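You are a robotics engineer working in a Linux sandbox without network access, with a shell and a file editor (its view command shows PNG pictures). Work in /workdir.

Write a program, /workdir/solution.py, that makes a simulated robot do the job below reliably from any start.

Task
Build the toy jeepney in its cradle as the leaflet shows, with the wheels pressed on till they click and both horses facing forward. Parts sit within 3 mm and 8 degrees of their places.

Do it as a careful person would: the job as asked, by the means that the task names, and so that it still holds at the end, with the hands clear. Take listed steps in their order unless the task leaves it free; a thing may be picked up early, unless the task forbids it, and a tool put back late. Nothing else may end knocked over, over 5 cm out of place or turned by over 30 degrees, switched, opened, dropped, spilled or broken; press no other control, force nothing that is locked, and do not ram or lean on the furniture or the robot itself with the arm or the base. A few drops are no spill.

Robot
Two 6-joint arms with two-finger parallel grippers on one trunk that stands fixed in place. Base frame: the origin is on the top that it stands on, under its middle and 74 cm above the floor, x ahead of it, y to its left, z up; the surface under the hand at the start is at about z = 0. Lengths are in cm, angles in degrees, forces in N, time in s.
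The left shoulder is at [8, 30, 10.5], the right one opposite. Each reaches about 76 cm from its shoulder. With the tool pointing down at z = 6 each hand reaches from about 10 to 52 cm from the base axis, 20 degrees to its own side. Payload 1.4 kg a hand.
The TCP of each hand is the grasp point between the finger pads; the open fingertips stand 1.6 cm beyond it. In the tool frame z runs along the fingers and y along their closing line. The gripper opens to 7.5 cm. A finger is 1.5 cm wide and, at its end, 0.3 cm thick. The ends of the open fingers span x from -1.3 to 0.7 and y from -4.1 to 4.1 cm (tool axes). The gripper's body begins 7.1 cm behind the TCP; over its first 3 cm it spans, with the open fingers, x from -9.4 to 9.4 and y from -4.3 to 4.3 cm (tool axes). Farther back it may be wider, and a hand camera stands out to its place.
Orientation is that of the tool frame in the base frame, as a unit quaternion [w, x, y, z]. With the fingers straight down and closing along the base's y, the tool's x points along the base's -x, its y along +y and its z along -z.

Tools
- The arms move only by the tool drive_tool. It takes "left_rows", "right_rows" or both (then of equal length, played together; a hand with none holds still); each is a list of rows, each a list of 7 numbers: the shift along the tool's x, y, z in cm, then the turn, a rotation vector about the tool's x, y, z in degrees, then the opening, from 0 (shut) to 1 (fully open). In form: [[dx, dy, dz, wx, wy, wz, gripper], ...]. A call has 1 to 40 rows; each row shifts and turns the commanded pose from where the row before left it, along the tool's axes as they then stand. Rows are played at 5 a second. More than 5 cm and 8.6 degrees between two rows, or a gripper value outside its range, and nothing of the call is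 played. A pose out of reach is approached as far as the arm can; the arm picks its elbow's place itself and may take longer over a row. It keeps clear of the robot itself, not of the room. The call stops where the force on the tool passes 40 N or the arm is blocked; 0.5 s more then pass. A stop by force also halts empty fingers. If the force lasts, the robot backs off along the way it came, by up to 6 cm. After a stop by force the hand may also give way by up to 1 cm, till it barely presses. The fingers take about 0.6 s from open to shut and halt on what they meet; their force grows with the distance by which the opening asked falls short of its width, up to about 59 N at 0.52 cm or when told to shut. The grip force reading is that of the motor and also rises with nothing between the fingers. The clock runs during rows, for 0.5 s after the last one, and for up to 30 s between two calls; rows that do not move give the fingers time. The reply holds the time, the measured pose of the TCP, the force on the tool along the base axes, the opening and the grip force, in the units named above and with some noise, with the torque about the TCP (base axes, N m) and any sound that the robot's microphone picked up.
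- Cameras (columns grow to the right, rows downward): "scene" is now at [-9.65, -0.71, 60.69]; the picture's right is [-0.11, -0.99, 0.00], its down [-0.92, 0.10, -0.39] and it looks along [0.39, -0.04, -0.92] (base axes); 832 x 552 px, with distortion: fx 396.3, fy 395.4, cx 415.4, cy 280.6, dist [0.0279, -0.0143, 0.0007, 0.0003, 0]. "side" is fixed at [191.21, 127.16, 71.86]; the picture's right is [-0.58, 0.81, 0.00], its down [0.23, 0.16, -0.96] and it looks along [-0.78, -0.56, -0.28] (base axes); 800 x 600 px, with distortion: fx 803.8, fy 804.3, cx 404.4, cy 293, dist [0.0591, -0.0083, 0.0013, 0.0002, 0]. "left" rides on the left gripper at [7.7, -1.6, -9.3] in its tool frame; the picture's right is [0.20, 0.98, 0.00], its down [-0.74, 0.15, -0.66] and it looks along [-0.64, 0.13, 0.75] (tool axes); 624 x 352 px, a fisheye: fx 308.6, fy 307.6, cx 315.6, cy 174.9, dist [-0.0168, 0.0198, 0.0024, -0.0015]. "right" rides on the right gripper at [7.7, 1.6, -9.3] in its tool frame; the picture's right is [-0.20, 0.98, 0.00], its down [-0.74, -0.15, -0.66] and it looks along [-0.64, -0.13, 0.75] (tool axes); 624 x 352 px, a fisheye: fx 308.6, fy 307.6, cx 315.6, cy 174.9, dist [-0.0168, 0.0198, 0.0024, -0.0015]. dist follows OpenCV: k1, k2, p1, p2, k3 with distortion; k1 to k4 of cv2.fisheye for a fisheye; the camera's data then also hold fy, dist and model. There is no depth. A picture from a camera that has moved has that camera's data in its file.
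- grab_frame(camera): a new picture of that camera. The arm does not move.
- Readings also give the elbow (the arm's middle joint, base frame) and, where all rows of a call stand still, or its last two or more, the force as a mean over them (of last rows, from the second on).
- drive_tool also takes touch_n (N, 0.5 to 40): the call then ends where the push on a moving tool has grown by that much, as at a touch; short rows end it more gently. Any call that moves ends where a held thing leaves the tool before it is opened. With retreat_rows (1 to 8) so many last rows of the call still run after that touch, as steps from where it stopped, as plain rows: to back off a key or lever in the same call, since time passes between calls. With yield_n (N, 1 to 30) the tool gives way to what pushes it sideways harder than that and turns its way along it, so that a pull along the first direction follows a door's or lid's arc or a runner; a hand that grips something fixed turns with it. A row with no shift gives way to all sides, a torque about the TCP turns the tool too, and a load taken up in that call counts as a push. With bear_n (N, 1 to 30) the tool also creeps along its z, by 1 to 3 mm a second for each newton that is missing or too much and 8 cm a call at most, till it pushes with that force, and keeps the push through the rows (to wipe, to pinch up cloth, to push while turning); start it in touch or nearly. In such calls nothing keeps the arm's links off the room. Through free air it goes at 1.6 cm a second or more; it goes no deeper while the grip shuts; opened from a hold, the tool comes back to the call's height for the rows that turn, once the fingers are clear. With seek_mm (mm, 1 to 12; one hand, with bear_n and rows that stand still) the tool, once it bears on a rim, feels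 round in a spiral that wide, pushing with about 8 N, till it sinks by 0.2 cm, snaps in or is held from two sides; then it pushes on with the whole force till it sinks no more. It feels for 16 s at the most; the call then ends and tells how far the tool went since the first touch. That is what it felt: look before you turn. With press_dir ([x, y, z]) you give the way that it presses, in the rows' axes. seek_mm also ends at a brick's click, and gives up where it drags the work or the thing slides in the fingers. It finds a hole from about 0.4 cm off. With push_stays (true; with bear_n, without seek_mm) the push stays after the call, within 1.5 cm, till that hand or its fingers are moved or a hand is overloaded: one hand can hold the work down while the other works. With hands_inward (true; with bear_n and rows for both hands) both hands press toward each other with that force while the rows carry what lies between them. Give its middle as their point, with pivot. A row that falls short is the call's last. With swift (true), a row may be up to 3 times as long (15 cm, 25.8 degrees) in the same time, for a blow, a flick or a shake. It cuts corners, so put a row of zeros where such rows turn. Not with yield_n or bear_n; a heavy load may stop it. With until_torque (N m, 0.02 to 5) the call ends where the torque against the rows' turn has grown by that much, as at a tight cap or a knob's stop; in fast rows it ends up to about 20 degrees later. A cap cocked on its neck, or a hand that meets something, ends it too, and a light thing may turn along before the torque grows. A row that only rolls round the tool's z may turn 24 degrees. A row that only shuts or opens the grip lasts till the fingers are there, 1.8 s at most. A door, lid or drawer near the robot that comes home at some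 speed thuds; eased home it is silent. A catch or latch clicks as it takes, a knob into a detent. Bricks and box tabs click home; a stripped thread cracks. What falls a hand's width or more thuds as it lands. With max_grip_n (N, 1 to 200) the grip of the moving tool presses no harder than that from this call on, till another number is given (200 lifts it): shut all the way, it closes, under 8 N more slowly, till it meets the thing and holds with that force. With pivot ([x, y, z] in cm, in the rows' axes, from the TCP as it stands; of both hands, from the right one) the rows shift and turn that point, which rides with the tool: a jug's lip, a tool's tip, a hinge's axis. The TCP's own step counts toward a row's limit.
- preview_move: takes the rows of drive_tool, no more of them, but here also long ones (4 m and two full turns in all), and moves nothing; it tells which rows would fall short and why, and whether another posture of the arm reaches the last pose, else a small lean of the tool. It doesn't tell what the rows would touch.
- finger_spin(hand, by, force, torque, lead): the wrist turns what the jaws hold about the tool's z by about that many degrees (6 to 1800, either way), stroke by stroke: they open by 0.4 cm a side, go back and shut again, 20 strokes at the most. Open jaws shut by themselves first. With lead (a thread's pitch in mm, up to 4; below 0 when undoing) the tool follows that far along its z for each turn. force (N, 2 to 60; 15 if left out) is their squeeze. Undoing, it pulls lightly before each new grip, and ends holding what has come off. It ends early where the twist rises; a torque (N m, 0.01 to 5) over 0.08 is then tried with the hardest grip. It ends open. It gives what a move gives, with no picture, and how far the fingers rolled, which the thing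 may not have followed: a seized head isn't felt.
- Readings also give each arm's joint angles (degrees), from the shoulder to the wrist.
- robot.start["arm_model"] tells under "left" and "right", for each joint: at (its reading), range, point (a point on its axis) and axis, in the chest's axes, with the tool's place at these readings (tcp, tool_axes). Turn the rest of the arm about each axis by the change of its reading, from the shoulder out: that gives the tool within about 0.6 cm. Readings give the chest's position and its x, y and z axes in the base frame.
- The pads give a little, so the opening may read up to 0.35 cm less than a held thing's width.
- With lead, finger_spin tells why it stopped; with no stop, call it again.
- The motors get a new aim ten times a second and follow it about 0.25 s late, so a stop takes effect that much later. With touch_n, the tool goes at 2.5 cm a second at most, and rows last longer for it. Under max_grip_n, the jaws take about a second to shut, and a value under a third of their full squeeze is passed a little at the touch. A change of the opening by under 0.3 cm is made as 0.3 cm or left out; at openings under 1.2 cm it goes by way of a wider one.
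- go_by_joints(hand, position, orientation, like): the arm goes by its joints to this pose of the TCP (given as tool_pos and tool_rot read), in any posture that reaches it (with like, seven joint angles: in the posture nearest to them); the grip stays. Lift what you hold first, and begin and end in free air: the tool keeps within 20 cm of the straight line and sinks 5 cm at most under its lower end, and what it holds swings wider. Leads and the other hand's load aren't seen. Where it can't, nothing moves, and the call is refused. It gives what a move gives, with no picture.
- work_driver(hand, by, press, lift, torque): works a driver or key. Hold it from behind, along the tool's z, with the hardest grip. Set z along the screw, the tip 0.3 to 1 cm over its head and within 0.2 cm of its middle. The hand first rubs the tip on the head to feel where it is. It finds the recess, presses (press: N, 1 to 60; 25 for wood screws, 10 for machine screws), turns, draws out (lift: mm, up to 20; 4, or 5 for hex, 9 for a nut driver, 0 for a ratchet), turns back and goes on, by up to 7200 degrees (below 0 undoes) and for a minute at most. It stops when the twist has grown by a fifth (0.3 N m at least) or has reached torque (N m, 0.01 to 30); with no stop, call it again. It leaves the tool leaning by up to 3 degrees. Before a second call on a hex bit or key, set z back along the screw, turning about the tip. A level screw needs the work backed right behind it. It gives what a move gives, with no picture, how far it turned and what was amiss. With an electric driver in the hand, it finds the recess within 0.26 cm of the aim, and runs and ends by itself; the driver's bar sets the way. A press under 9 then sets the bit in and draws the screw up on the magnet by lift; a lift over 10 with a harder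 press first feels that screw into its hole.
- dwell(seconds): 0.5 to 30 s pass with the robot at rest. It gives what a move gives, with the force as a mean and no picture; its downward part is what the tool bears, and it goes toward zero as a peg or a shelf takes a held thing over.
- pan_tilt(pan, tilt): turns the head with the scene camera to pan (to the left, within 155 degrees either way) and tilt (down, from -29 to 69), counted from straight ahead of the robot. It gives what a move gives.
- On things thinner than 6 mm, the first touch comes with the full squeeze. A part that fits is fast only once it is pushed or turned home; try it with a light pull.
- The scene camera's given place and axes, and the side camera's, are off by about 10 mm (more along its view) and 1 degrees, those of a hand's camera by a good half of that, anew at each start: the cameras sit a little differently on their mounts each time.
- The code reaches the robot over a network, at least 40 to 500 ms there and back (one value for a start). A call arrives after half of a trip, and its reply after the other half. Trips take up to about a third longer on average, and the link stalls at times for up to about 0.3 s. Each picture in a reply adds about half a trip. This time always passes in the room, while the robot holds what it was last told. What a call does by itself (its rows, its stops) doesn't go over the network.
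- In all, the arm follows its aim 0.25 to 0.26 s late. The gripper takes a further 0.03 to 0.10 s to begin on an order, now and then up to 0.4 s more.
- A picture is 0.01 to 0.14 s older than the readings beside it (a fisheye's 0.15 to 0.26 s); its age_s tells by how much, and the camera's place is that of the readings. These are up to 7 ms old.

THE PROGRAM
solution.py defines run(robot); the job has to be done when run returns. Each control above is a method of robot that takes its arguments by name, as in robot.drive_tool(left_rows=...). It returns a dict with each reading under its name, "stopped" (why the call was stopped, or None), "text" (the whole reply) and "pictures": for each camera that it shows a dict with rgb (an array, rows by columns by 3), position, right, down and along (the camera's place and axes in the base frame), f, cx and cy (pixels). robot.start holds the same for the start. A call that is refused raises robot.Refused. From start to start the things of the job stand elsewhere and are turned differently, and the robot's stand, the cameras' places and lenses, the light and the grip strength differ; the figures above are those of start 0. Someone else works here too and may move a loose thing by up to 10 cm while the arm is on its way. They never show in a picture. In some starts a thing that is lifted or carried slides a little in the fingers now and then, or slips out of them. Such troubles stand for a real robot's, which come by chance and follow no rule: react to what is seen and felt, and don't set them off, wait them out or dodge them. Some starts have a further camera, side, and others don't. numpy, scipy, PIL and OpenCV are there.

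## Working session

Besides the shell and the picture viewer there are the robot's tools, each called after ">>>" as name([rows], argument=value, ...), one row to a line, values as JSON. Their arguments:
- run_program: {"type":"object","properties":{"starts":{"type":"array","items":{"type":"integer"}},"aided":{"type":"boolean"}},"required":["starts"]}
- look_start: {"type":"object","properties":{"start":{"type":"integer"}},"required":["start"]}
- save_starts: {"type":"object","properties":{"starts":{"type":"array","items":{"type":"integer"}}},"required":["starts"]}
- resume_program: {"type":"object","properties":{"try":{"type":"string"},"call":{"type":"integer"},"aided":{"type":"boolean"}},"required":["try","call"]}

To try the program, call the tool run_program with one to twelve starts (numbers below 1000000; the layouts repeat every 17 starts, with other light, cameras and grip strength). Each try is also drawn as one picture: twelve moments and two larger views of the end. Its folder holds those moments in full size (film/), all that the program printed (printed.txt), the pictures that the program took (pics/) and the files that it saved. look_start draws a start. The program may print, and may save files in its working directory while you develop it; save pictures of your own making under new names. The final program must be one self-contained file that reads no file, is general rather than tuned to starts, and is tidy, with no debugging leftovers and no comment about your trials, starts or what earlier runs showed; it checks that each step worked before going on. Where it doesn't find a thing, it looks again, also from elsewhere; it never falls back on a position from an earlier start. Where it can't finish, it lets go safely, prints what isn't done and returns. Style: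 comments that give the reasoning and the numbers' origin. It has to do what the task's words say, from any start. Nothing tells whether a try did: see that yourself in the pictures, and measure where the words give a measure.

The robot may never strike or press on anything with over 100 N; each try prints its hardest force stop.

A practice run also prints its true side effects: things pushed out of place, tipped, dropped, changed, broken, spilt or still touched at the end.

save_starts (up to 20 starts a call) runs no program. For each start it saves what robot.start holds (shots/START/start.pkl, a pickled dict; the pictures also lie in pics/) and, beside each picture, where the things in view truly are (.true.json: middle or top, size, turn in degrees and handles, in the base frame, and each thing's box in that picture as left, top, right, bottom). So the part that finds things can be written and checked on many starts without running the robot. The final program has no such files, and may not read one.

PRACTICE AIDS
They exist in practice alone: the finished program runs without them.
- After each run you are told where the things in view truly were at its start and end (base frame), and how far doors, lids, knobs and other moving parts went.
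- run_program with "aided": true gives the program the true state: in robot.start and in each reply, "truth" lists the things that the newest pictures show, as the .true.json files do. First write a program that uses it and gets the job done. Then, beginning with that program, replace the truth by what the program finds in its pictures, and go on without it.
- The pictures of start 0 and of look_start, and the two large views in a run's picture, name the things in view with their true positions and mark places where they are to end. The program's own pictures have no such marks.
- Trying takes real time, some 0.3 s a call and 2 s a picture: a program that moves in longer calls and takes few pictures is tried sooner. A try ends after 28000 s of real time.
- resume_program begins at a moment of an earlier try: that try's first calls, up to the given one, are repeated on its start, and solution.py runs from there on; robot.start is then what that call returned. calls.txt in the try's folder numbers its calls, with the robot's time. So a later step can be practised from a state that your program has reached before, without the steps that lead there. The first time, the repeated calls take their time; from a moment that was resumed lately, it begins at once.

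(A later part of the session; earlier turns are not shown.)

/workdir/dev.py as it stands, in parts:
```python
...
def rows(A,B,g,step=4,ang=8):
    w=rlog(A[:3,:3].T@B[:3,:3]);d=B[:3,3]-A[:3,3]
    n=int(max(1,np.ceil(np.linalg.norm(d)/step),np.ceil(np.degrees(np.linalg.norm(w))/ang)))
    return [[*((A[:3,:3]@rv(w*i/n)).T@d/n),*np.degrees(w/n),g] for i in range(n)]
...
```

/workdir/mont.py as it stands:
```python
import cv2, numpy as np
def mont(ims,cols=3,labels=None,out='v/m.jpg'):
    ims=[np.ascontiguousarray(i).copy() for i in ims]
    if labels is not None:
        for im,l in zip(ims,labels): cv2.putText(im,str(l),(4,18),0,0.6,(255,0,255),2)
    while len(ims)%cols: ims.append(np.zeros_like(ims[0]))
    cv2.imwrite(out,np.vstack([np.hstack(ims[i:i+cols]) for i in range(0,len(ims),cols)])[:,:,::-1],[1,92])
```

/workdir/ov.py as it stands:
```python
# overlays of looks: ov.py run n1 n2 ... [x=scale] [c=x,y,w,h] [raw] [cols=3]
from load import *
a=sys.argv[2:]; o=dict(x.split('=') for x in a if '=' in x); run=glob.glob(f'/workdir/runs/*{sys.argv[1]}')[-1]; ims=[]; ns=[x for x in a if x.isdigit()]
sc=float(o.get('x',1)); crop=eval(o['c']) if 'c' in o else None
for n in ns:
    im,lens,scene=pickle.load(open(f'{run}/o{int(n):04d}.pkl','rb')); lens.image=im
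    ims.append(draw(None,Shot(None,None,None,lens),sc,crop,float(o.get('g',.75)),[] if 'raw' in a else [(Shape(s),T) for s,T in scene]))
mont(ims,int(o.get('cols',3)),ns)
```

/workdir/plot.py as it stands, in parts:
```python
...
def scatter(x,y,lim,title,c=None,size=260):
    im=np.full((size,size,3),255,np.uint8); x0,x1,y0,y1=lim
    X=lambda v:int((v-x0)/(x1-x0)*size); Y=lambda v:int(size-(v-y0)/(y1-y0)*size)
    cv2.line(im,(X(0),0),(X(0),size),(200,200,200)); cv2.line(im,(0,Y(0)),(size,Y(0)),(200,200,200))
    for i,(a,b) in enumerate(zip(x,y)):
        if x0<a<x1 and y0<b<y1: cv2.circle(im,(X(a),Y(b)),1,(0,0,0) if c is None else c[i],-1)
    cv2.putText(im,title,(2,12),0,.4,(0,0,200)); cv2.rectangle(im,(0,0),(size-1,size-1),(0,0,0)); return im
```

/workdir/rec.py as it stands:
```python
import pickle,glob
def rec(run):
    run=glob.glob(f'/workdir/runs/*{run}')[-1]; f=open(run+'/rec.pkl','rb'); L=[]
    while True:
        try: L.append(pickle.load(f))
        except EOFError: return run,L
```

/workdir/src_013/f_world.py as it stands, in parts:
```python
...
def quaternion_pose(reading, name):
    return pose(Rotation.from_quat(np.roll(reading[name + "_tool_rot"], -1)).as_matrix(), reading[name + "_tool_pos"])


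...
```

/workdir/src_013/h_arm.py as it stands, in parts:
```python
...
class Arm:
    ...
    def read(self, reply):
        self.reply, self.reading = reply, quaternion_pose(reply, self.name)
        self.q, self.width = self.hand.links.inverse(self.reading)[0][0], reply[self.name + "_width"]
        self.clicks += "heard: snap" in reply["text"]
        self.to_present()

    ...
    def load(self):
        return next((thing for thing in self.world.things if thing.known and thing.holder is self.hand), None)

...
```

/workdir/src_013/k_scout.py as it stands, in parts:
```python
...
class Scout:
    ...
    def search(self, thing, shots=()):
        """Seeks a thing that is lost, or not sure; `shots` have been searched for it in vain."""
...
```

```bash
cd /workdir; ls runs 2>/dev/null | head -3; cat ev.sh seg.sh; ls -d */ | head -30
```

```text
002_start10
003_start10
004_start10
grep -E "MOVE|SETBACK|CHECKP|   drag|NOWAY|stopped in|END|Error" $(ls -d runs/*$1)/log.txt | sed -E 's/ +/ /g; s/grip (-?[0-9.]+ ){3}\|/g/; s/CHECKPOINT/CK/; s/ call.*//; s/ [0-9.]+m / /' | awk '/^CK/{printf "[%s]",$2; next}{print}' | cut -c1-150
# seg.sh RUN from to : condensed log
awk -v a=$2 -v b=$3 '$1+0>=a && $1+0<=b' $(ls -d runs/*$1)/log.txt | grep -v -E "   fit|corners" | sed -E 's/ +/ /g; s/ [0-9.]+ [0-9.]+m / /; s/in hand.*//; s/stops so far.*//; s/ w [0-9.]+//; s/look (.*)\|\|/look/' | cut -c1-${4:-130}
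__pycache__/
pics/
runs/
shots/
src/
src_011/
src_012/
src_013/
start0/
v/
```

```bash
cd /workdir; bash ev.sh 013_start39 | head -12; grep -n -E "seated|press|hover" runs/013_start39/log.txt | head -48 | sed -E 's/ +/ /g; s/ [0-9.]+ [0-9.]+m / /; s/in hand.*//' | cut -d: -f2 | cut -c1-90
```

```text
[0] 71 192.0 MOVE wheel left cost 1.4 g -127.3 127.3 -0.0 skew 0 0 0 to chassis
[1] 92 220.3 MOVE wheel left cost 2.0 g -127.3 127.3 0.0 skew 0 0 0 to chassis
 170 313.5 SETBACK the wheel does not go into its place
 170 313.5 MOVE wheel left cost 4.3 g 127.2 -127.0 0.3 skew 127 -127 0 to chassis
NOWAY left [ -4.81 44.26 65.24 58.73 -9.47 -48. ] [ -4.69 44.61 57.12 66.67 -9.31 -47.84] clear [0.45 0.46] room [17.16 14.45] 
[2] 183 333.5 MOVE wheel left cost 1.1 g -127.3 127.3 0.0 skew 0 0 0 to chassis
[3] 203 364.9 MOVE wheel left cost 0.9 g -127.3 127.3 0.0 skew 0 0 0 to chassis
[4] 225 394.7 MOVE bench left cost 1.1 g 0.0 170.0 0.0 skew 0 0 0 to chassis
[5] 250 431.9 drag 70.74 44.59 1.82 -7.81 -1.74 0.00 0.85 -3.09 1.82 2.12 0.81 -0.17
 262 461.0 MOVE bench left cost 6.0 g 0.0 170.0 0.0 skew 16 0 -3 to chassis
[6] 281 497.6 MOVE windscreen left cost 0.7 g -116.4 116.4 20.5 skew 0 0 0 to chassis
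[7] 300 527.7 drag 75.65 55.35 4.90 -5.67 -6.99 0.00 -0.42 1.66 4.91 -0.38 -2.30 1.35
 86 hover 0.03 1.41 0.05 | -0.0 -0.1 0.1 
 87 seated 0.09 0.36 -0.07 | -0.6 0.1 -0.2 
 88 press 10 -0.18 0.54 0.11 -0.00 -0.12 0.92 -0.22
 89 press 16 -0.50 0.85 0.02 -0.05 -0.12 0.89 -0.48
 108 hover 0.06 1.42 -0.00 | 0.0 -0.2 0.1 
 109 seated -0.01 0.83 -0.08 | 0.1 -0.2 0.1 
 110 press 10 0.76 0.07 -0.06 0.01 -0.02 -0.25 0.03
 116 hover -0.06 1.36 -0.00 | -0.1 0.1 0.0 
 117 seated -0.13 0.76 -0.25 | 0.4 0.2 -0.6 
 118 press 10 0.58 0.18 -0.00 -0.08 -0.25 0.04 0.11
 125 hover 0.06 1.43 0.20 | 0.1 -0.1 -0.0 
 126 seated -0.09 0.75 0.02 | 0.5 -0.3 -0.1 
 127 press 10 0.59 0.16 0.02 0.02 -0.26 0.04 0.15
 132 hover -0.07 1.40 -0.22 | 0.2 0.2 0.0 
 133 seated -0.14 0.79 -0.34 | -0.2 -0.0 -0.1 
 134 press 10 0.64 0.15 -0.02 -0.01 -0.01 0.02 0.15
 141 hover -0.24 1.36 0.07 | 0.0 0.1 0.0 
 142 seated -0.38 0.76 0.05 | 0.0 -0.1 -0.3 
 143 press 10 0.67 0.10 0.01 -0.04 0.03 0.27 0.07
 148 hover 0.19 1.42 -0.01 | -0.2 0.1 -0.1 
 149 seated 0.15 0.90 -0.26 | 0.3 0.2 0.0 
 150 press 10 0.83 0.06 0.00 -0.12 -0.04 0.11 -0.01
 157 hover -0.14 1.26 0.36 | -0.4 0.2 0.2 
 158 seated 0.08 0.77 0.39 | 0.1 0.1 -0.0 
 159 press 10 0.58 0.19 -0.06 -0.24 0.14 -0.08 -0.10
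 166 hover -0.20 1.23 -0.54 | -0.2 0.2 -0.2 
 167 seated -0.15 0.79 -0.32 | 0.0 -0.2 -0.1 
 168 press 10 0.62 0.16 -0.06 0.00 -0.04 0.11 -0.01
 177 hover -0.10 1.32 0.02 | 0.1 -0.1 -0.1 
 178 seated 0.15 0.52 0.09 | -0.1 0.1 -0.3 
 179 press 10 -0.18 0.69 -0.02 -0.05 -0.13 1.28 -0.27
 180 press 16 -0.58 1.09 0.03 -0.06 0.14 0.94 0.13
 197 hover -0.00 1.27 0.00 | 0.1 0.2 -0.0 
 198 seated 0.07 0.81 -0.05 | -0.3 -0.3 0.3 
 199 press 10 0.03 0.77 0.03 -0.15 -0.22 1.86 -0.26
 200 press 16 -0.35 1.18 0.03 -0.17 -0.29 1.07 -0.41
 219 hover 0.13 1.44 0.03 | -0.1 0.1 -0.3 
 220 seated -0.08 0.63 0.13 | 0.3 0.2 0.5 
 221 press 10 -0.21 0.83 -0.03 -0.12 0.18 1.79 -0.50
 222 press 16 -0.64 1.27 -0.12 -0.15 -0.03 1.09 -1.48
 242 hover -0.07 -0.04 1.03 | 0.0 0.0 0.2 
 243 seated -0.03 -0.02 0.60 | -0.1 0.1 0.0 
 244 seated 0.01 -0.02 0.24 | -0.1 0.1 0.0 
 245 seated -0.04 -0.05 0.06 | 0.6 -0.1 -0.0 
 248 seated 0.02 0.05 0.10 | 0.1 0.1 0.0 
 275 hover -0.01 -0.05 1.16 | -0.0 -0.2 -0.3 
 276 seated 0.03 -0.02 0.72 | -0.0 -0.2 -0.3 
 277 seated -0.00 0.04 0.29 | -0.2 0.1 -0.1 
```

```bash
cd /workdir; cat > t54.py <<'E'
import re,glob,numpy as np,collections
np.set_printoptions(precision=2,suppress=True,linewidth=150)
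D=collections.defaultdict(list)
for d in sorted(glob.glob('runs/013_*')):
    step=None; L=open(d+'/log.txt').read().split('\n'); last=None; rows=collections.defaultdict(list)
    for l in L:
        if l.startswith('CHECKPOINT'): step=int(l.split()[1])
        m=re.search(r'true (\S+) (\S+) (\S+) yaw \S+ err (\S+) (\S+) (\S+)',l)
        if m: last=np.array(m.groups(),float)
        if ' hover ' in l and last is not None and step is not None: rows[step].append(last); last=None
    for s in rows: 
        if s<4: D[s].append((d[-2:],len(rows[s]),np.mean(rows[s],0)[3:],np.std(rows[s],0)[3:]))
for s in sorted(D):
    print('step',s,'mean err',np.mean([r[2] for r in D[s]],0),'sd',np.std([r[2] for r in D[s]],0))
    if s==1:
        for r in D[s]: print('   ',*r)
E
python t54.py; python t30.py 2>&1 | tail -20
```

```text
step 0 mean err [ 0.04 -0.02 -0.  ] sd [0.05 0.04 0.05]
step 1 mean err [ 0.04  0.02 -0.01] sd [0.08 0.08 0.06]
    35 1 [-0.05  0.07  0.  ] [0. 0. 0.]
    36 12 [-0.   -0.03  0.05] [0.05 0.06 0.04]
    38 4 [ 0.03 -0.02  0.01] [0.04 0.03 0.04]
    39 9 [ 0.01 -0.11  0.03] [0.03 0.04 0.04]
    41 2 [ 0.06  0.07 -0.01] [0.04 0.04 0.02]
    42 10 [-0.   -0.01  0.07] [0.05 0.05 0.04]
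    43 2 [0.07 0.01 0.01] [0.02 0.   0.01]
    47 1 [-0.05  0.12  0.01] [0. 0. 0.]
    48 1 [0.   0.05 0.  ] [0. 0. 0.]
    50 17 [ 0.18 -0.11 -0.15] [0.17 0.06 0.13]
    54 71 [ 0.21  0.18 -0.11] [0.04 0.05 0.05]
step 2 mean err [-0.03  0.07  0.01] sd [0.04 0.05 0.05]
step 3 mean err [-0.05  0.01 -0.04] sd [0.06 0.08 0.11]
roof [3.26 0.03] [0.1  0.07] 14
sign [-7.08  0.  ] [0.03 0.04] 13
('panel', np.False_) [ 4.17 -3.53] [0.06 0.05] 18
('panel', np.True_) [4.18 3.56] [0.06 0.05] 18
windscreen [-4.37 -0.01] [0.05 0.05] 19
bonnet [-8.73 -0.01] [0.05 0.07] 23
('bench', np.False_) [ 5.69 -1.92] [0.05 0.06] 23
('bench', np.True_) [5.7  1.95] [0.05 0.05] 20
('horse', np.False_) [-1.97 -1.58] [0.04 0.05] 15
('horse', np.True_) [-1.96  1.61] [0.04 0.05] 15
[[-7.07 -7.1  -7.07 -7.1  -7.07 -7.07 -7.   -7.07 -7.07 -7.1  -7.14 -7.14 -7.07]
 [ 0.    0.1  -0.02 -0.02  0.    0.    0.   -0.02  0.    0.   -0.07  0.05  0.  ]]
chassis [0.01 0.   2.81] [26.74 10.8   5.62]
roof [0.03 0.   1.45] [17.94  8.6   2.89]
bonnet [-0.09  0.    2.  ] [ 7.32 11.18  4.  ]
horse [-0.14  0.    1.76] [3.12 0.76 3.52]
[('side panel', [15.0, 0.7, 6.2]), ('toy horse', [3.0, 0.8, 3.6]), ('toy bench', [10.0, 1.6, 2.2]), ('side panel', [15.0, 0.7, 6.2]), ('toy horse', [3.0, 0.8, 3.6]), ('toy bench', [10.0, 1.6, 2.2]), ('windscreen', [0.7, 6.1, 6.2]), ('toy bonnet', [7.2, 11.2, 4.0]), ('toy roof', [18.0, 8.7, 2.9]), ('route sign', [0.7, 5.2, 2.6]), ('toy wheel', [4.4, 4.4, 1.4]), ('toy wheel', [4.4, 4.4, 1.4]), ('toy wheel', [4.4, 4.4, 1.4]), ('toy wheel', [4.4, 4.4, 1.4]), ('jeepney chassis', [27.0, 9.2, 3.6]), ('parts board', [13.0, 25.0, 1.5])]
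```

```bash
cd /workdir; cat ins.py | head -40; cat rec.py | head -20; cat plot.py | head -30
```

```text
# summary of insertion attempts: ins.py RUNPREFIX [kinds]
import sys,glob,re
for d in sorted(glob.glob(f'/workdir/runs/{sys.argv[1]}*')):
    kind=None; last=''; out=[]
    for l in open(d+'/log.txt'):
        w=l.split()
        if 'MOVE' in w: kind=w[4]; show=len(sys.argv)<3 or kind in sys.argv[2:]; cnt=0; show and out.append(f"\n {w[0]} {kind} {w[5][0]} c{w[7]} skew {' '.join(w[-5:-2])} to {w[-1]}:")
        elif kind and show:
            if 'look' in w and 'err' in w: last=' '.join(w[w.index('err')+1:][:3]); tr=' '.join(w[w.index('true')+1:][:3])
            if 'hover' in w:
                cnt+=1
                if cnt<=5: out.append(f"\n     {w[0]} hover[{' '.join(w[4:7])}] err[{last}]")
            elif 'seated' in w and cnt<=5: out.append(f" ->[{' '.join(w[4:7])}]")
            elif 'press' in w and cnt<=5: out.append(f" p{w[4]}:{w[5]}")
            elif 'LEFT' in w: out.append(f"\n     LEFT after {cnt} true {tr} err {last}")
            elif 'SETBACK' in w: out.append('\n     SETBACK '+' '.join(w[4:]))
    if out: print(d[-11:],''.join(out))
import pickle,glob
def rec(run):
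    run=glob.glob(f'/workdir/runs/*{run}')[-1]; f=open(run+'/rec.pkl','rb'); L=[]
    while True:
        try: L.append(pickle.load(f))
        except EOFError: return run,L
import numpy as np,cv2
def scatter(x,y,lim,title,c=None,size=260):
    im=np.full((size,size,3),255,np.uint8); x0,x1,y0,y1=lim
    X=lambda v:int((v-x0)/(x1-x0)*size); Y=lambda v:int(size-(v-y0)/(y1-y0)*size)
    cv2.line(im,(X(0),0),(X(0),size),(200,200,200)); cv2.line(im,(0,Y(0)),(size,Y(0)),(200,200,200))
    for i,(a,b) in enumerate(zip(x,y)):
        if x0<a<x1 and y0<b<y1: cv2.circle(im,(X(a),Y(b)),1,(0,0,0) if c is None else c[i],-1)
    cv2.putText(im,title,(2,12),0,.4,(0,0,200)); cv2.rectangle(im,(0,0),(size-1,size-1),(0,0,0)); return im
```

```bash
cd /workdir; export OMP_NUM_THREADS=1 OPENBLAS_NUM_THREADS=1; cat > t55.py <<'E'
import re,glob,pickle
from load import *
from rec import rec
out=[]
for d in sorted(glob.glob('runs/01[23]_*')):
    L=open(d+'/log.txt').read().split('\n'); f=open(d+'/rec.pkl','rb'); RR=[]; cy=None
    try:
        while len(RR)<420:
            k,a,r=pickle.load(f); 
            for t in r.get('truth',[]):
                if 'chassis' in t['name']: cy=t['yaw']
            RR.append(({k:v for k,v in r.items() if k.startswith(('left','right'))},cy))
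    except EOFError: pass
    kind=None; err=None; hov=None
    for i,l in enumerate(L):
        w=l.split()
        if 'MOVE' in w: kind=w[4]; hand=w[5]; to=w[-1]
        if l.startswith('CHECKPOINT'): step=w[1]
        if kind!='wheel' or to!='chassis' or not w or not w[0].isdigit() or int(w[0])>=len(RR): continue
        m=re.search(r'err (\S+) (\S+) (\S+)',l)
        if m: err=np.array(m.groups(),float)
        if 'hover' in w or 'seated' in w:
            p=np.array(w[4:7],float); j=w.index('hand'); loc=rot(np.array(w[j+5:j+8],float)*DEG)
            r,cy=RR[int(w[0])]; Rw=rot([0,0,-cy*DEG])@quaternion_pose(r,hand)[:3,:3]@loc
            s=np.sign(Rw[1,1]); Rw=np.diag([s,s,1])@Rw; a=np.round(np.arctan2(Rw[0,2],Rw[0,0])/DEG/15)*15
            pc=np.diag([s,s,1])@rot([0,a*DEG,0])@p
            if 'hover' in w: hov=pc
            else:
                nxt=[x for x in L[i+1:i+4] if 'press' in x]
                if nxt: out.append((d[5:8]+d[-2:],int(step),s,*hov,*pc,*err,float(nxt[0].split()[5])))
pickle.dump(out,open('wheels.pkl','wb'))
from plot import scatter
A=np.array([o[1:] for o in out]); A=A[np.abs(A[:,8:11]).max(1)<0.3]; A=A[[o[0]!='01354' for o in out if np.abs(o[9:12]).max()<0.3]]
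col=[(0,160,0) if x<0.45 else (0,0,255) for x in A[:,-1]]
ims=[]
for name,X,Z in (('seated believed',A[:,5],A[:,7]),('seated true',A[:,5]-A[:,8],A[:,7]-A[:,10]),('mid true',(A[:,2]+A[:,5])/2-A[:,8],(A[:,4]+A[:,7])/2-A[:,10])):
    row=[]
    for sel in (A[:,0]==0,A[:,0]==1,A[:,0]>1):
        im=scatter([],[],(-.5,.5,-.5,.5),name,size=330); cv2.circle(im,(165,165),66,(200,200,200))
        for x,z,c in zip(X[sel],Z[sel],np.array(col)[sel]): cv2.circle(im,(int(165+330*x),int(165-330*z)),3,tuple(map(int,c)),-1)
        row.append(im)
    ims.append(np.hstack(row))
cv2.imwrite('v/m.jpg',np.vstack(ims)); print(len(A))
E
python t55.py
```

```text
Traceback (most recent call last):
  File "/workdir/t55.py", line 24, in <module>
    r,cy=RR[int(w[0])]; Rw=rot([0,0,-cy*DEG])@quaternion_pose(r,hand)[:3,:3]@loc
                                              ~~~~~~~~~~~~~~~^^^^^^^^
  File "/workdir/src/f_world.py", line 24, in quaternion_pose
    return pose(Rotation.from_quat(np.roll(reading[name + "_tool_rot"], -1)).as_matrix(), reading[name + "_tool_pos"])
                                           ~~~~~~~^^^^^^^^^^^^^^^^^^^^
KeyError: 'left_tool_rot'
```

View /workdir/v/m.jpg

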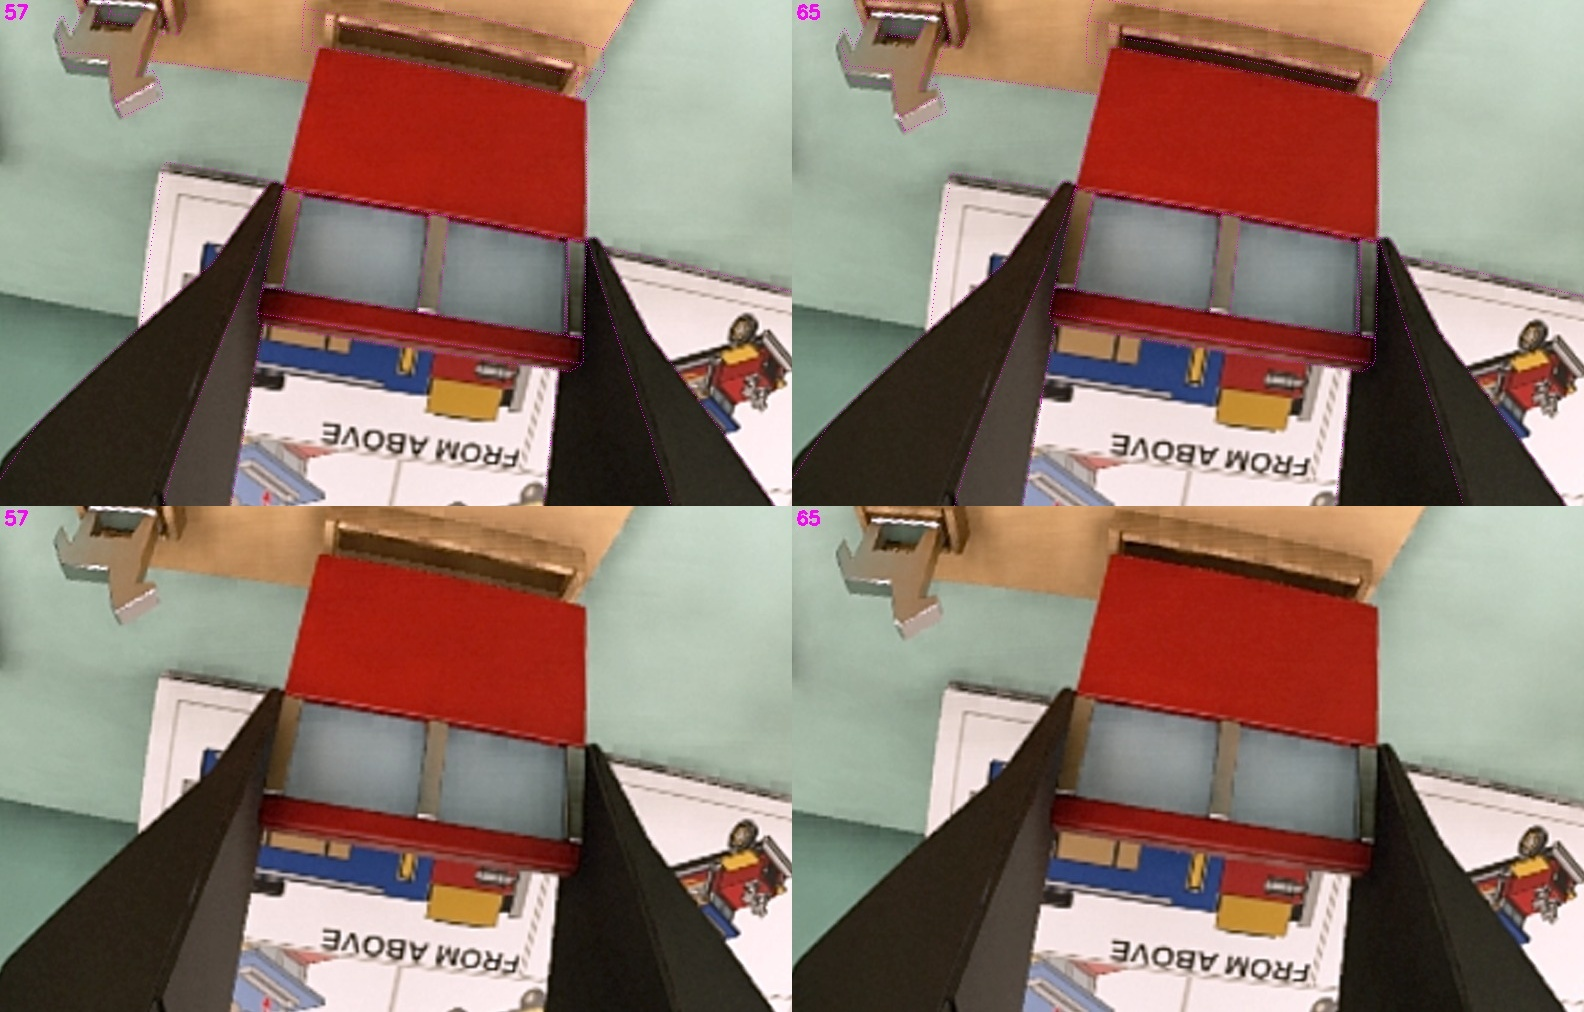

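```bash
cd /workdir; export OMP_NUM_THREADS=1 OPENBLAS_NUM_THREADS=1; sed -i "s/RR.append(({k:v for k,v in r.items() if k.startswith(('left','right'))},cy))/RR.append(({**(RR[-1][0] if RR else {}),**{k:v for k,v in r.items() if k.startswith(('left','right'))}},cy))/" t55.py; python t55.py
```

```text
75
```

View /workdir/v/m.jpg

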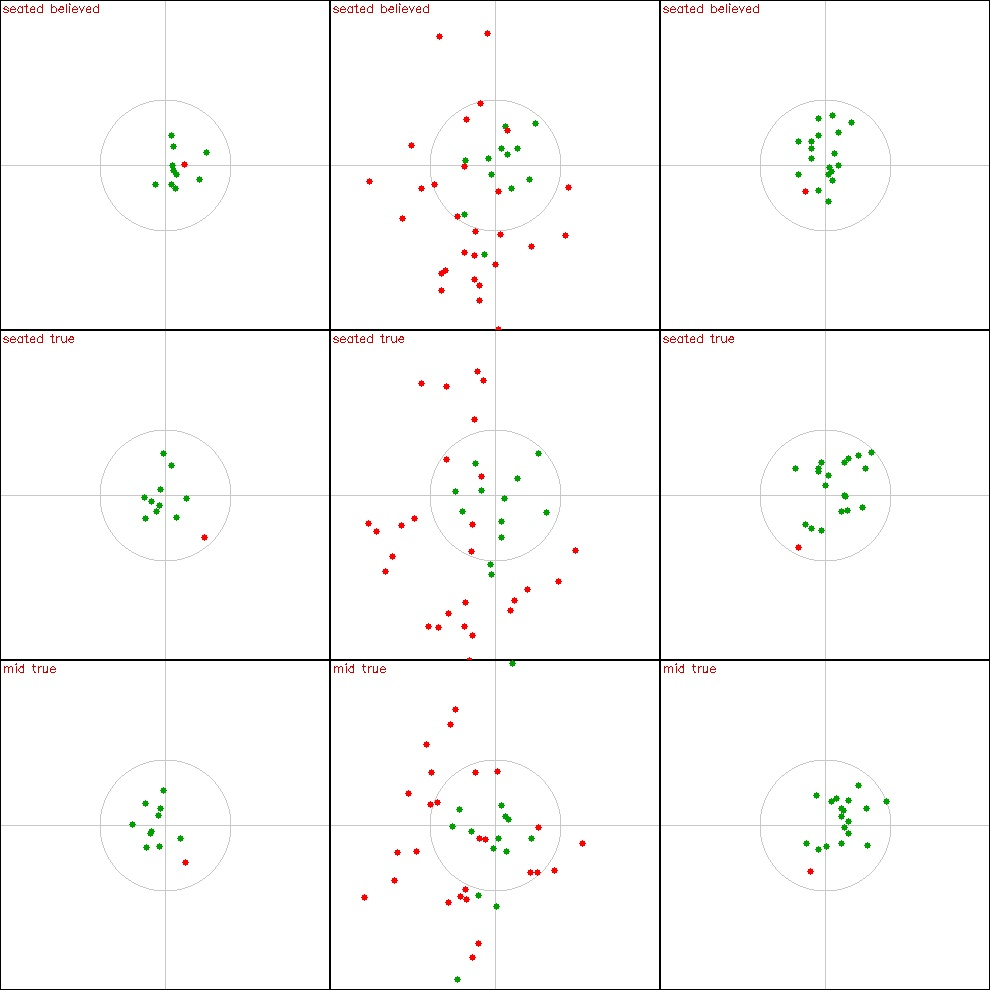

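```bash
cd /workdir; bash ev.sh 013_start36 | sed -n '8,30p'; bash seg.sh 013_start36 405 445 | grep -v " rows " | cut -c1-110
```

```text
 158 318.5 MOVE wheel left cost 6.3 g 120.4 -122.0 -20.7 skew 120 -122 -21 to left board
 172 369.7 MOVE wheel left cost 8.5 g -119.3 119.3 -15.7 skew 0 0 0 to chassis
[2] 192 427.2 MOVE wheel left cost 0.5 g -127.3 127.3 -0.0 skew 0 0 0 to chassis
[3] 213 466.8 MOVE wheel left cost 1.2 g -127.3 127.3 0.0 skew 0 0 0 to chassis
[4] 232 498.7 MOVE bench left cost 1.5 g -179.3 0.0 15.7 skew 0 0 0 to chassis
[5] 253 537.8 drag 76.35 17.46 3.10 -7.53 -2.70 0.00 0.45 -0.45 3.11 0.07 2.37 -1.21
 265 581.2 MOVE bench left cost 16.1 g 0.0 130.0 -0.0 skew 34 -0 29 to table
 282 644.1 MOVE bench left cost 1.7 g 0.0 160.0 -0.0 skew 0 0 0 to chassis
[6] 303 682.1 MOVE windscreen left cost 2.4 g -116.4 -116.4 -20.5 skew 0 0 0 to chassis
 305 689.1 SETBACK out of reach
 305 689.1 MOVE windscreen left cost 4.6 g -110.4 -110.4 -29.6 skew 0 0 0 to chassis
[7] 325 723.5 drag 78.04 36.27 4.80 -8.89 1.42 0.00 -3.09 -1.65 4.80 -0.85 -2.30 1.33
 336 760.8 MOVE bonnet left cost 9.3 g -0.0 -140.0 -0.0 skew -3 -0 4 to table
 351 791.8 MOVE bonnet left cost 0.5 g 0.0 160.0 0.0 skew 0 0 0 to chassis
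[8] 372 834.9 MOVE panel left cost 0.5 g 0.0 160.0 0.0 skew 0 0 0 to chassis
[9] 393 874.4 MOVE panel left cost 0.7 g 0.0 160.0 0.0 skew 0 0 0 to chassis
 421 930.6 SETBACK the panel does not sit right
 421 930.6 MOVE panel left cost 1.1 g 0.0 160.0 0.0 skew 0 0 0 to chassis
 431 950.3 SETBACK the panel sits in the fingers otherwise than planned
 431 950.3 MOVE panel left cost 6.5 g 1.0 177.4 -1.9 skew 1 177 -2 to right board
 486 1056.1 SETBACK the panel does not go into its place
 486 1056.1 MOVE panel left cost 6.6 g -0.3 169.6 -0.4 skew -0 170 -0 to right board
END real 4802.664047002792 cpu 373.754651838
 405 look true 4.5 3.3 10.6 yaw 0 err -0.02 -0.03 0.05
 407 look true 4.5 3.5 9.4 yaw 0 err -0.14 -0.48 0.06
 410 hover 0.41 -0.04 1.31 | -0.1 -2.6 -0.2 
 411 seated 0.47 -0.00 0.95 | 0.1 -2.9 -0.0 
 412 seated 0.62 0.10 0.72 | 0.3 -3.2 -0.0 
 413 seated 0.41 -0.03 0.62 | -0.3 -2.0 -0.2 
 414 seated 0.26 0.12 0.37 | 0.4 -0.9 -0.0 
 415 seated 0.13 0.78 -0.30 | 1.7 0.3 0.0 
 417 look true 1.6 4.9 6.5 yaw -4 err 2.40 -1.28 1.21
 417 LEFT panel -0.06 0.08 -0.15 | 0.5 -1.8 1.5
 419 look true 1.6 4.9 6.5 yaw -4 err 2.39 -1.24 1.21
 419 LEFT panel -0.06 0.11 -0.16 | 0.3 -1.8 1.2
 421 look true 1.6 4.9 6.5 yaw -4 err 2.39 -1.24 1.21
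 421 LEFT panel -0.06 0.11 -0.16 | 0.3 -1.8 1.2
 421 SETBACK the panel does not sit right
 421 MOVE panel left cost 1.1 grip -4.00 0.00 5.81 | 0.0 160.0 0.0 skew 0 0 0 to chassis
 423 look true 1.6 4.9 6.5 yaw -4 err 2.43 -0.60 0.90
 426 look true 1.6 4.9 6.5 yaw -4 err 2.48 -0.61 0.85
 429 gripped 0.59 of 0.66 off -0.06 0.30 0.12 | -0.8 -0.2 0.8
 431 look true 1.7 4.8 8.0 yaw 1 err 3.34 -0.01 1.20
 431 SETBACK the panel sits in the fingers otherwise than planned
 431 MOVE panel left cost 6.5 grip -3.93 0.05 6.72 | 1.0 177.4 -1.9 skew 1 177 -2 to right board
 433 look true -10.7 -23.2 6.5 yaw 1 err 3.63 0.02 0.15
 435 look true -11.0 -23.0 5.0 yaw 2 err 3.57 0.07 0.12
 437 hover 0.02 0.08 1.10 | 0.4 0.0 -0.1 
 438 seated 0.58 -0.04 0.48 | 0.1 -1.2 -0.0 
 441 look true -11.4 -23.3 5.0 yaw 1 err 3.99 0.11 -0.06
 441 hover -0.04 0.06 1.09 | -0.1 0.2 -0.1 
 442 seated -0.21 -0.05 0.56 | -0.2 0.4 -0.3 
 443 seated -0.24 0.01 0.43 | -0.1 0.6 0.1 
 444 seated -0.27 -0.11 0.37 | -0.2 0.1 -0.2 
```

```bash
cd /workdir; export OMP_NUM_THREADS=1 OPENBLAS_NUM_THREADS=1; awk '$1+0>=402 && $1+0<=415' runs/013_start36/log.txt | sed -E 's/ +/ /g; s/ [0-9.]+ [0-9.]+m / /; s/in hand.*//' | grep -E "look|rows" | cut -c1-200; python ov.py 013_start36 405 407 417 426 cols=2
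```

```text
 402 l rows 5 lag 0.11 0.00 0.26 | 0.1 0.1 -0.2 F -2 -0 -0 w 0.61 
 403 look hand 0.85/0.5/720, panel 0.72/1.2/326, chassis 0.44/0.7/468, left board 0.87/1.7/453, sign 0.94/1.2/226, wheel! 0.28/0.9/154 || true -7.6 24.5 5.4 yaw 1 err 0.23 0.21 -0.03
 404 l rows 9 lag -0.02 0.23 -0.18 | -0.4 -0.6 -0.2 F 4 -2 1 w 0.61 
 405 look hand 0.82/0.4/717, panel 0.69/0.8/336, chassis 0.70/1.9/89, left board 0.90/1.8/417, right board 0.77/0.9/174, bench 0.49/4.0/403, bench 0.70/3.6/231, panel 0.50/0.5/699 || true 4.5 3.3 10.6
 406 l rows 4 lag -0.06 0.22 -0.10 | -0.4 -0.5 -0.2 F 6 -3 2 w 0.61 
 407 look hand 0.83/0.4/714, panel 0.69/0.4/336, chassis 0.50/0.8/98, left board 0.90/1.2/434, right board 0.64/1.0/188, bench! 0.05/0.5/342, bench! 0.14/1.0/194, wheel! 0.01/0.1/35, panel! 0.07/1.6/8
 408 l rows 2 lag -0.01 0.05 0.14 | 0.2 -0.1 0.3 F -3 -0 -1 w 0.61 
 409 l rows 2 lag 0.05 -0.04 0.18 | 0.3 -0.0 0.2 F -8 2 -4 w 0.61 
 410 l rows 2 lag -0.06 -0.00 0.04 | 0.2 -0.4 0.0 F 3 -2 1 w 0.61 
 411 l rows 4 lag 0.01 0.01 0.24 | 0.3 -0.5 -0.0 F 5 -2 6 w 0.61 
 412 l rows 3 lag 0.13 -0.05 0.27 | 0.5 -0.3 -0.2 F 5 -2 7 w 0.61 
 413 l rows 10 lag 0.73 -0.07 0.40 | 0.2 1.7 -0.3 F -6 3 2 w 0.61 
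 414 l rows 4 lag 1.01 -0.16 0.63 | 0.5 2.6 -0.5 F -5 4 8 w 0.61 
 415 l rows 4 lag 1.05 -0.78 0.32 | 2.1 2.3 -1.0 F -6 4 2 w 0.61 
```

View /workdir/v/m.jpg

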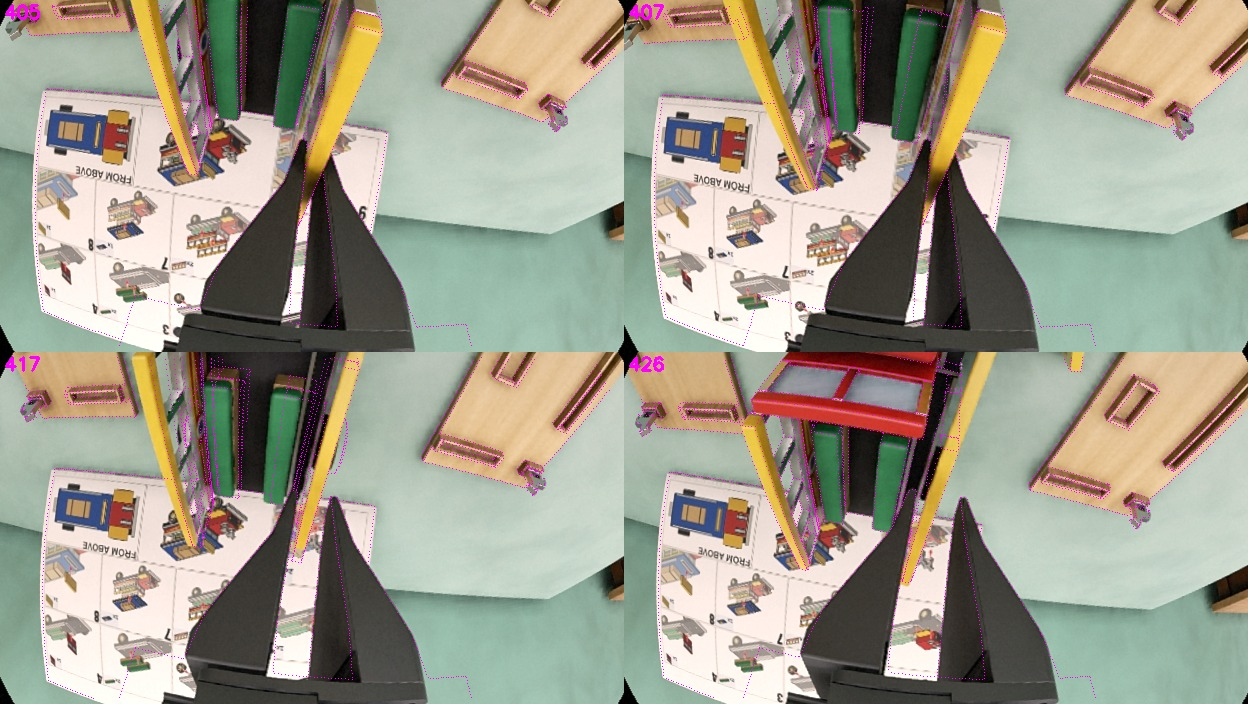

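```bash
cd /workdir; bash ev.sh 013_start50 | head -24; grep -n "stopped in\|force" runs/013_start50/log.txt | head -3 | cut -c1-200; n=$(grep -m1 "stopped in\|force" runs/013_start50/log.txt | awk '{print $1}'); bash seg.sh 013_start50 $((n-7)) $((n+10)) 120
```

```text
[0] 18 19.0 MOVE wheel left cost 0.6 g -119.3 119.3 -15.7 skew 0 0 0 to chassis
[1] 41 74.6 MOVE wheel left cost 4.6 g -122.0 122.0 10.7 skew 0 0 0 to chassis
 67 110.2 SETBACK out of reach
 67 110.2 MOVE wheel left cost 2.8 g -111.1 116.4 -40.4 skew 0 0 0 to chassis
NOWAY left [ -8.19 40.13 75.78 45.51 -27.79 -55.52] [ -9.85 54.85 40.49 76.85 -18.16 -55.79] clear [0.31 0.87] room [20.67 8.91] 
 152 229.3 SETBACK the wheel does not go into its place
 152 229.3 MOVE wheel left cost 5.2 g -110.4 115.7 -38.2 skew -110 116 -38 to chassis
 212 307.4 l rows 5 lag 0.00 0.00 0.00 | 0.0 0.0 0.0 F 4 0 0 w 4.23 stopped in row 5 (left hand): the force on the tool passed its limit at 40 N (the 
[2] 225 323.9 MOVE wheel left cost 0.5 g -127.3 127.3 0.0 skew 0 0 0 to chassis
[3] 244 356.4 MOVE wheel left cost 1.2 g -127.3 127.3 0.0 skew 0 0 0 to chassis
[4] 289 420.1 MOVE bench left cost 6.3 g -179.3 0.0 15.7 skew -16 0 3 to chassis
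 300 436.7 SETBACK the bench sits in the fingers otherwise than planned
 300 436.7 MOVE bench left cost 6.4 g 179.2 -0.0 -16.8 skew 179 -0 -17 to table
 306 469.3 MOVE bench left cost 2.6 g -179.3 0.0 15.7 skew 0 0 0 to chassis
[5] 359 540.8 drag 79.19 28.11 2.59 -6.39 6.34 0.00 -0.71 -2.17 2.60 -1.24 1.71 -0.85
 365 558.6 SETBACK the bench is not where it was
 370 569.8 drag 79.49 25.57 2.50 -6.38 6.35 0.00 -0.59 -4.58 2.53 -1.56 1.62 -0.94
 385 610.8 MOVE bench left cost 12.0 g -163.1 0.0 76.1 skew 8 0 6 to table
 404 656.3 MOVE bench left cost 1.7 g -177.3 0.0 31.3 skew 0 0 0 to chassis
[6] 457 731.6 MOVE windscreen left cost 2.3 g -116.4 -116.4 -20.5 skew 0 0 0 to chassis
 530 826.6 SETBACK the windscreen does not go into its place
 530 826.6 MOVE windscreen left cost 4.3 g -117.1 -116.4 -16.1 skew -117 -116 -16 to chassis
[7] 576 882.5 MOVE bonnet left cost 8.2 g 0.0 130.0 0.0 skew 0 0 0 to chassis
[8] 601 925.1 MOVE panel left cost 0.5 g 0.0 160.0 0.0 skew 0 0 0 to chassis
307: 212  307.4  26.9m l rows 5  lag 0.00 0.00 0.00 | 0.0 0.0 0.0 F 4 0 0 w 4.23 stopped in row 5 (left hand): the force on the tool passed its limit at 40 N (the readings are from after the stop); th
 205 l rows 2 lag 0.16 -0.17 -0.28 | 0.9 0.0 0.3 F 6 -2 0 
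 206 l rows 2 lag 0.12 0.01 -0.08 | 0.4 0.1 0.2 F 3 -1 0 
 206 hover 0.26 1.34 0.35 | 0.1 -0.5 0.0 
 207 l rows 5 lag 0.31 -0.10 -0.15 | 0.4 0.1 -0.3 F 1 1 -3 
 207 seated 0.17 0.77 -0.05 | 0.1 -0.1 -0.4 
 208 l rows 5 lag 2.15 0.24 -0.22 | -0.5 4.9 -0.8 F -5 7 -2 
 208 press 10 0.39 0.39 0.03 -0.04 -0.24 0.29 0.04
 209 l rows 7 lag 5.33 0.81 -0.81 | -2.3 12.9 -2.4 F 5 16 -1 
 209 press 16 -0.07 0.83 -0.04 0.16 -0.16 0.39 0.40
 210 l rows 4 lag 6.93 1.13 -1.27 | -3.4 16.7 -3.6 F 10 19 0 
 210 press 22 -0.27 1.01 -0.07 0.22 0.09 0.37 0.43
 211 l rows 4 lag 8.42 1.45 -1.90 | -4.8 20.8 -4.7 F 11 24 -0 
 211 press 28 -0.54 1.28 -0.06 0.29 0.21 0.11 0.11
 212 l rows 5 lag 0.00 0.00 0.00 | 0.0 0.0 0.0 F 4 0 0 stopped in row 5 (left hand): the force on the tool passed its li
 212 press 34 0.69 0.09 -0.92 0.52 1.69 -4.10 1.25
 213 l rows 2 lag -0.07 -0.15 0.11 | 0.0 -0.7 0.4 F 1 0 0 
 214 l rows 3 lag -0.75 -0.42 0.19 | 0.4 -2.5 1.0 F -7 2 -2 
 215 l rows 3 lag -1.33 -0.70 0.12 | 1.1 -3.9 1.3 F 5 -0 1 
 216 look true 7.0 6.0 3.6 yaw 0 err -0.07 -0.13 -0.28 CHASSIS z 4.2
 217 l rows 2 lag -1.49 -0.88 -0.14 | 1.6 -5.0 1.4 F 9 -1 1 
 218 l rows 2 lag -1.41 -0.86 -0.10 | 1.7 -4.9 1.1 F 7 -1 -0 
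 219 l rows 2 lag -1.44 -0.98 -0.13 | 1.7 -4.7 1.1 F 9 -2 1 
 219 hover -0.24 1.32 0.33 | 0.2 -0.0 0.1 
 220 l rows 5 lag -1.48 -0.92 -0.04 | 1.6 -4.6 0.9 F 8 0 0 
 220 seated -0.17 0.58 0.54 | 0.1 -0.1 -0.1 
 221 l rows 3 lag -0.90 -0.70 0.08 | 1.4 -2.8 0.7 F -5 1 -3 
 221 press 10 0.10 0.49 -0.01 -0.10 -0.39 0.62 0.13
 222 l rows 8 lag 2.81 0.12 -0.19 | -0.6 5.9 -0.7 F -0 12 -2 heard: snap 
 222 press 16 -0.98 1.52 0.06 0.17 -0.52 2.16 0.58
```

```bash
cd /workdir; cat > t56.py <<'E'
import glob
S=[];F=[]
for d in sorted(glob.glob('runs/01[23]_*')):
    seq=[]; snap=False; fo=None
    for l in open(d+'/log.txt'):
        w=l.split()
        if 'rows' in w and 'F' in w:
            i=w.index('F'); fo=sum(float(x)**2 for x in w[i+1:i+4])**.5; snap|='snap' in l
        if 'press' in w and w[3]=='press': seq.append(f'{float(w[5]):.2f}/{fo:.0f}')
        elif ('hover' in w or 'MOVE' in w):
            if seq: (S if snap else F).append(d[-2:]+':'+' '.join(seq))
            seq=[]; snap=False
print('SNAP',len(S)); print(' | '.join(sorted(S,key=lambda s:-float(s[3:].split('/')[0]))[:14])); print(' | '.join(s for s in S if s.count('/')>2))
print('FAIL',len(F)); print(' | '.join(sorted(F,key=lambda s:float(s[3:].split('/')[0]))[:16]))
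E
python t56.py
```

```text
SNAP 41
38:0.11/1 -0.73/12 | 50:0.10/6 -0.98/12 | 43:0.05/2 -0.30/16 | 39:0.03/2 -0.35/14 | 38:-0.02/6 -0.34/16 | 47:-0.02/2 -0.36/15 | 35:-0.03/5 -0.29/11 | 42:-0.03/5 -0.35/16 | 36:-0.05/3 -0.38/16 | 42:-0.05/5 -0.47/15 | 48:-0.07/3 -0.49/16 | 41:-0.08/4 -0.43/17 | 47:-0.08/8 -0.57/14 | 50:-0.08/4 -0.40/15

FAIL 47
50:0.23/10 -0.16/21 -0.21/22 -0.40/21 -0.86/33 | 50:0.29/12 0.17/20 0.05/21 -0.11/19 | 42:0.36/11 -0.01/22 -0.03/23 -0.17/20 -0.56/31 | 50:0.38/8 0.14/15 -0.10/21 -0.31/27 -0.55/33 | 50:0.39/9 -0.07/17 -0.27/21 -0.54/26 0.69/4 | 36:0.40/9 0.04/16 -0.30/27 -0.35/24 -0.77/34 | 38:0.42/11 0.18/16 -0.01/20 -0.23/25 -0.38/29 | 42:0.43/11 0.24/14 -0.02/16 -0.43/26 -0.70/36 | 50:0.43/7 0.14/16 -0.11/23 -0.32/28 -0.52/31 | 50:0.46/11 0.25/8 -0.34/21 -0.59/33 -0.62/27 | 35:0.47/9 | 50:0.47/8 | 42:0.49/7 | 38:0.52/7 | 50:0.53/3 | 36:0.54/6
```

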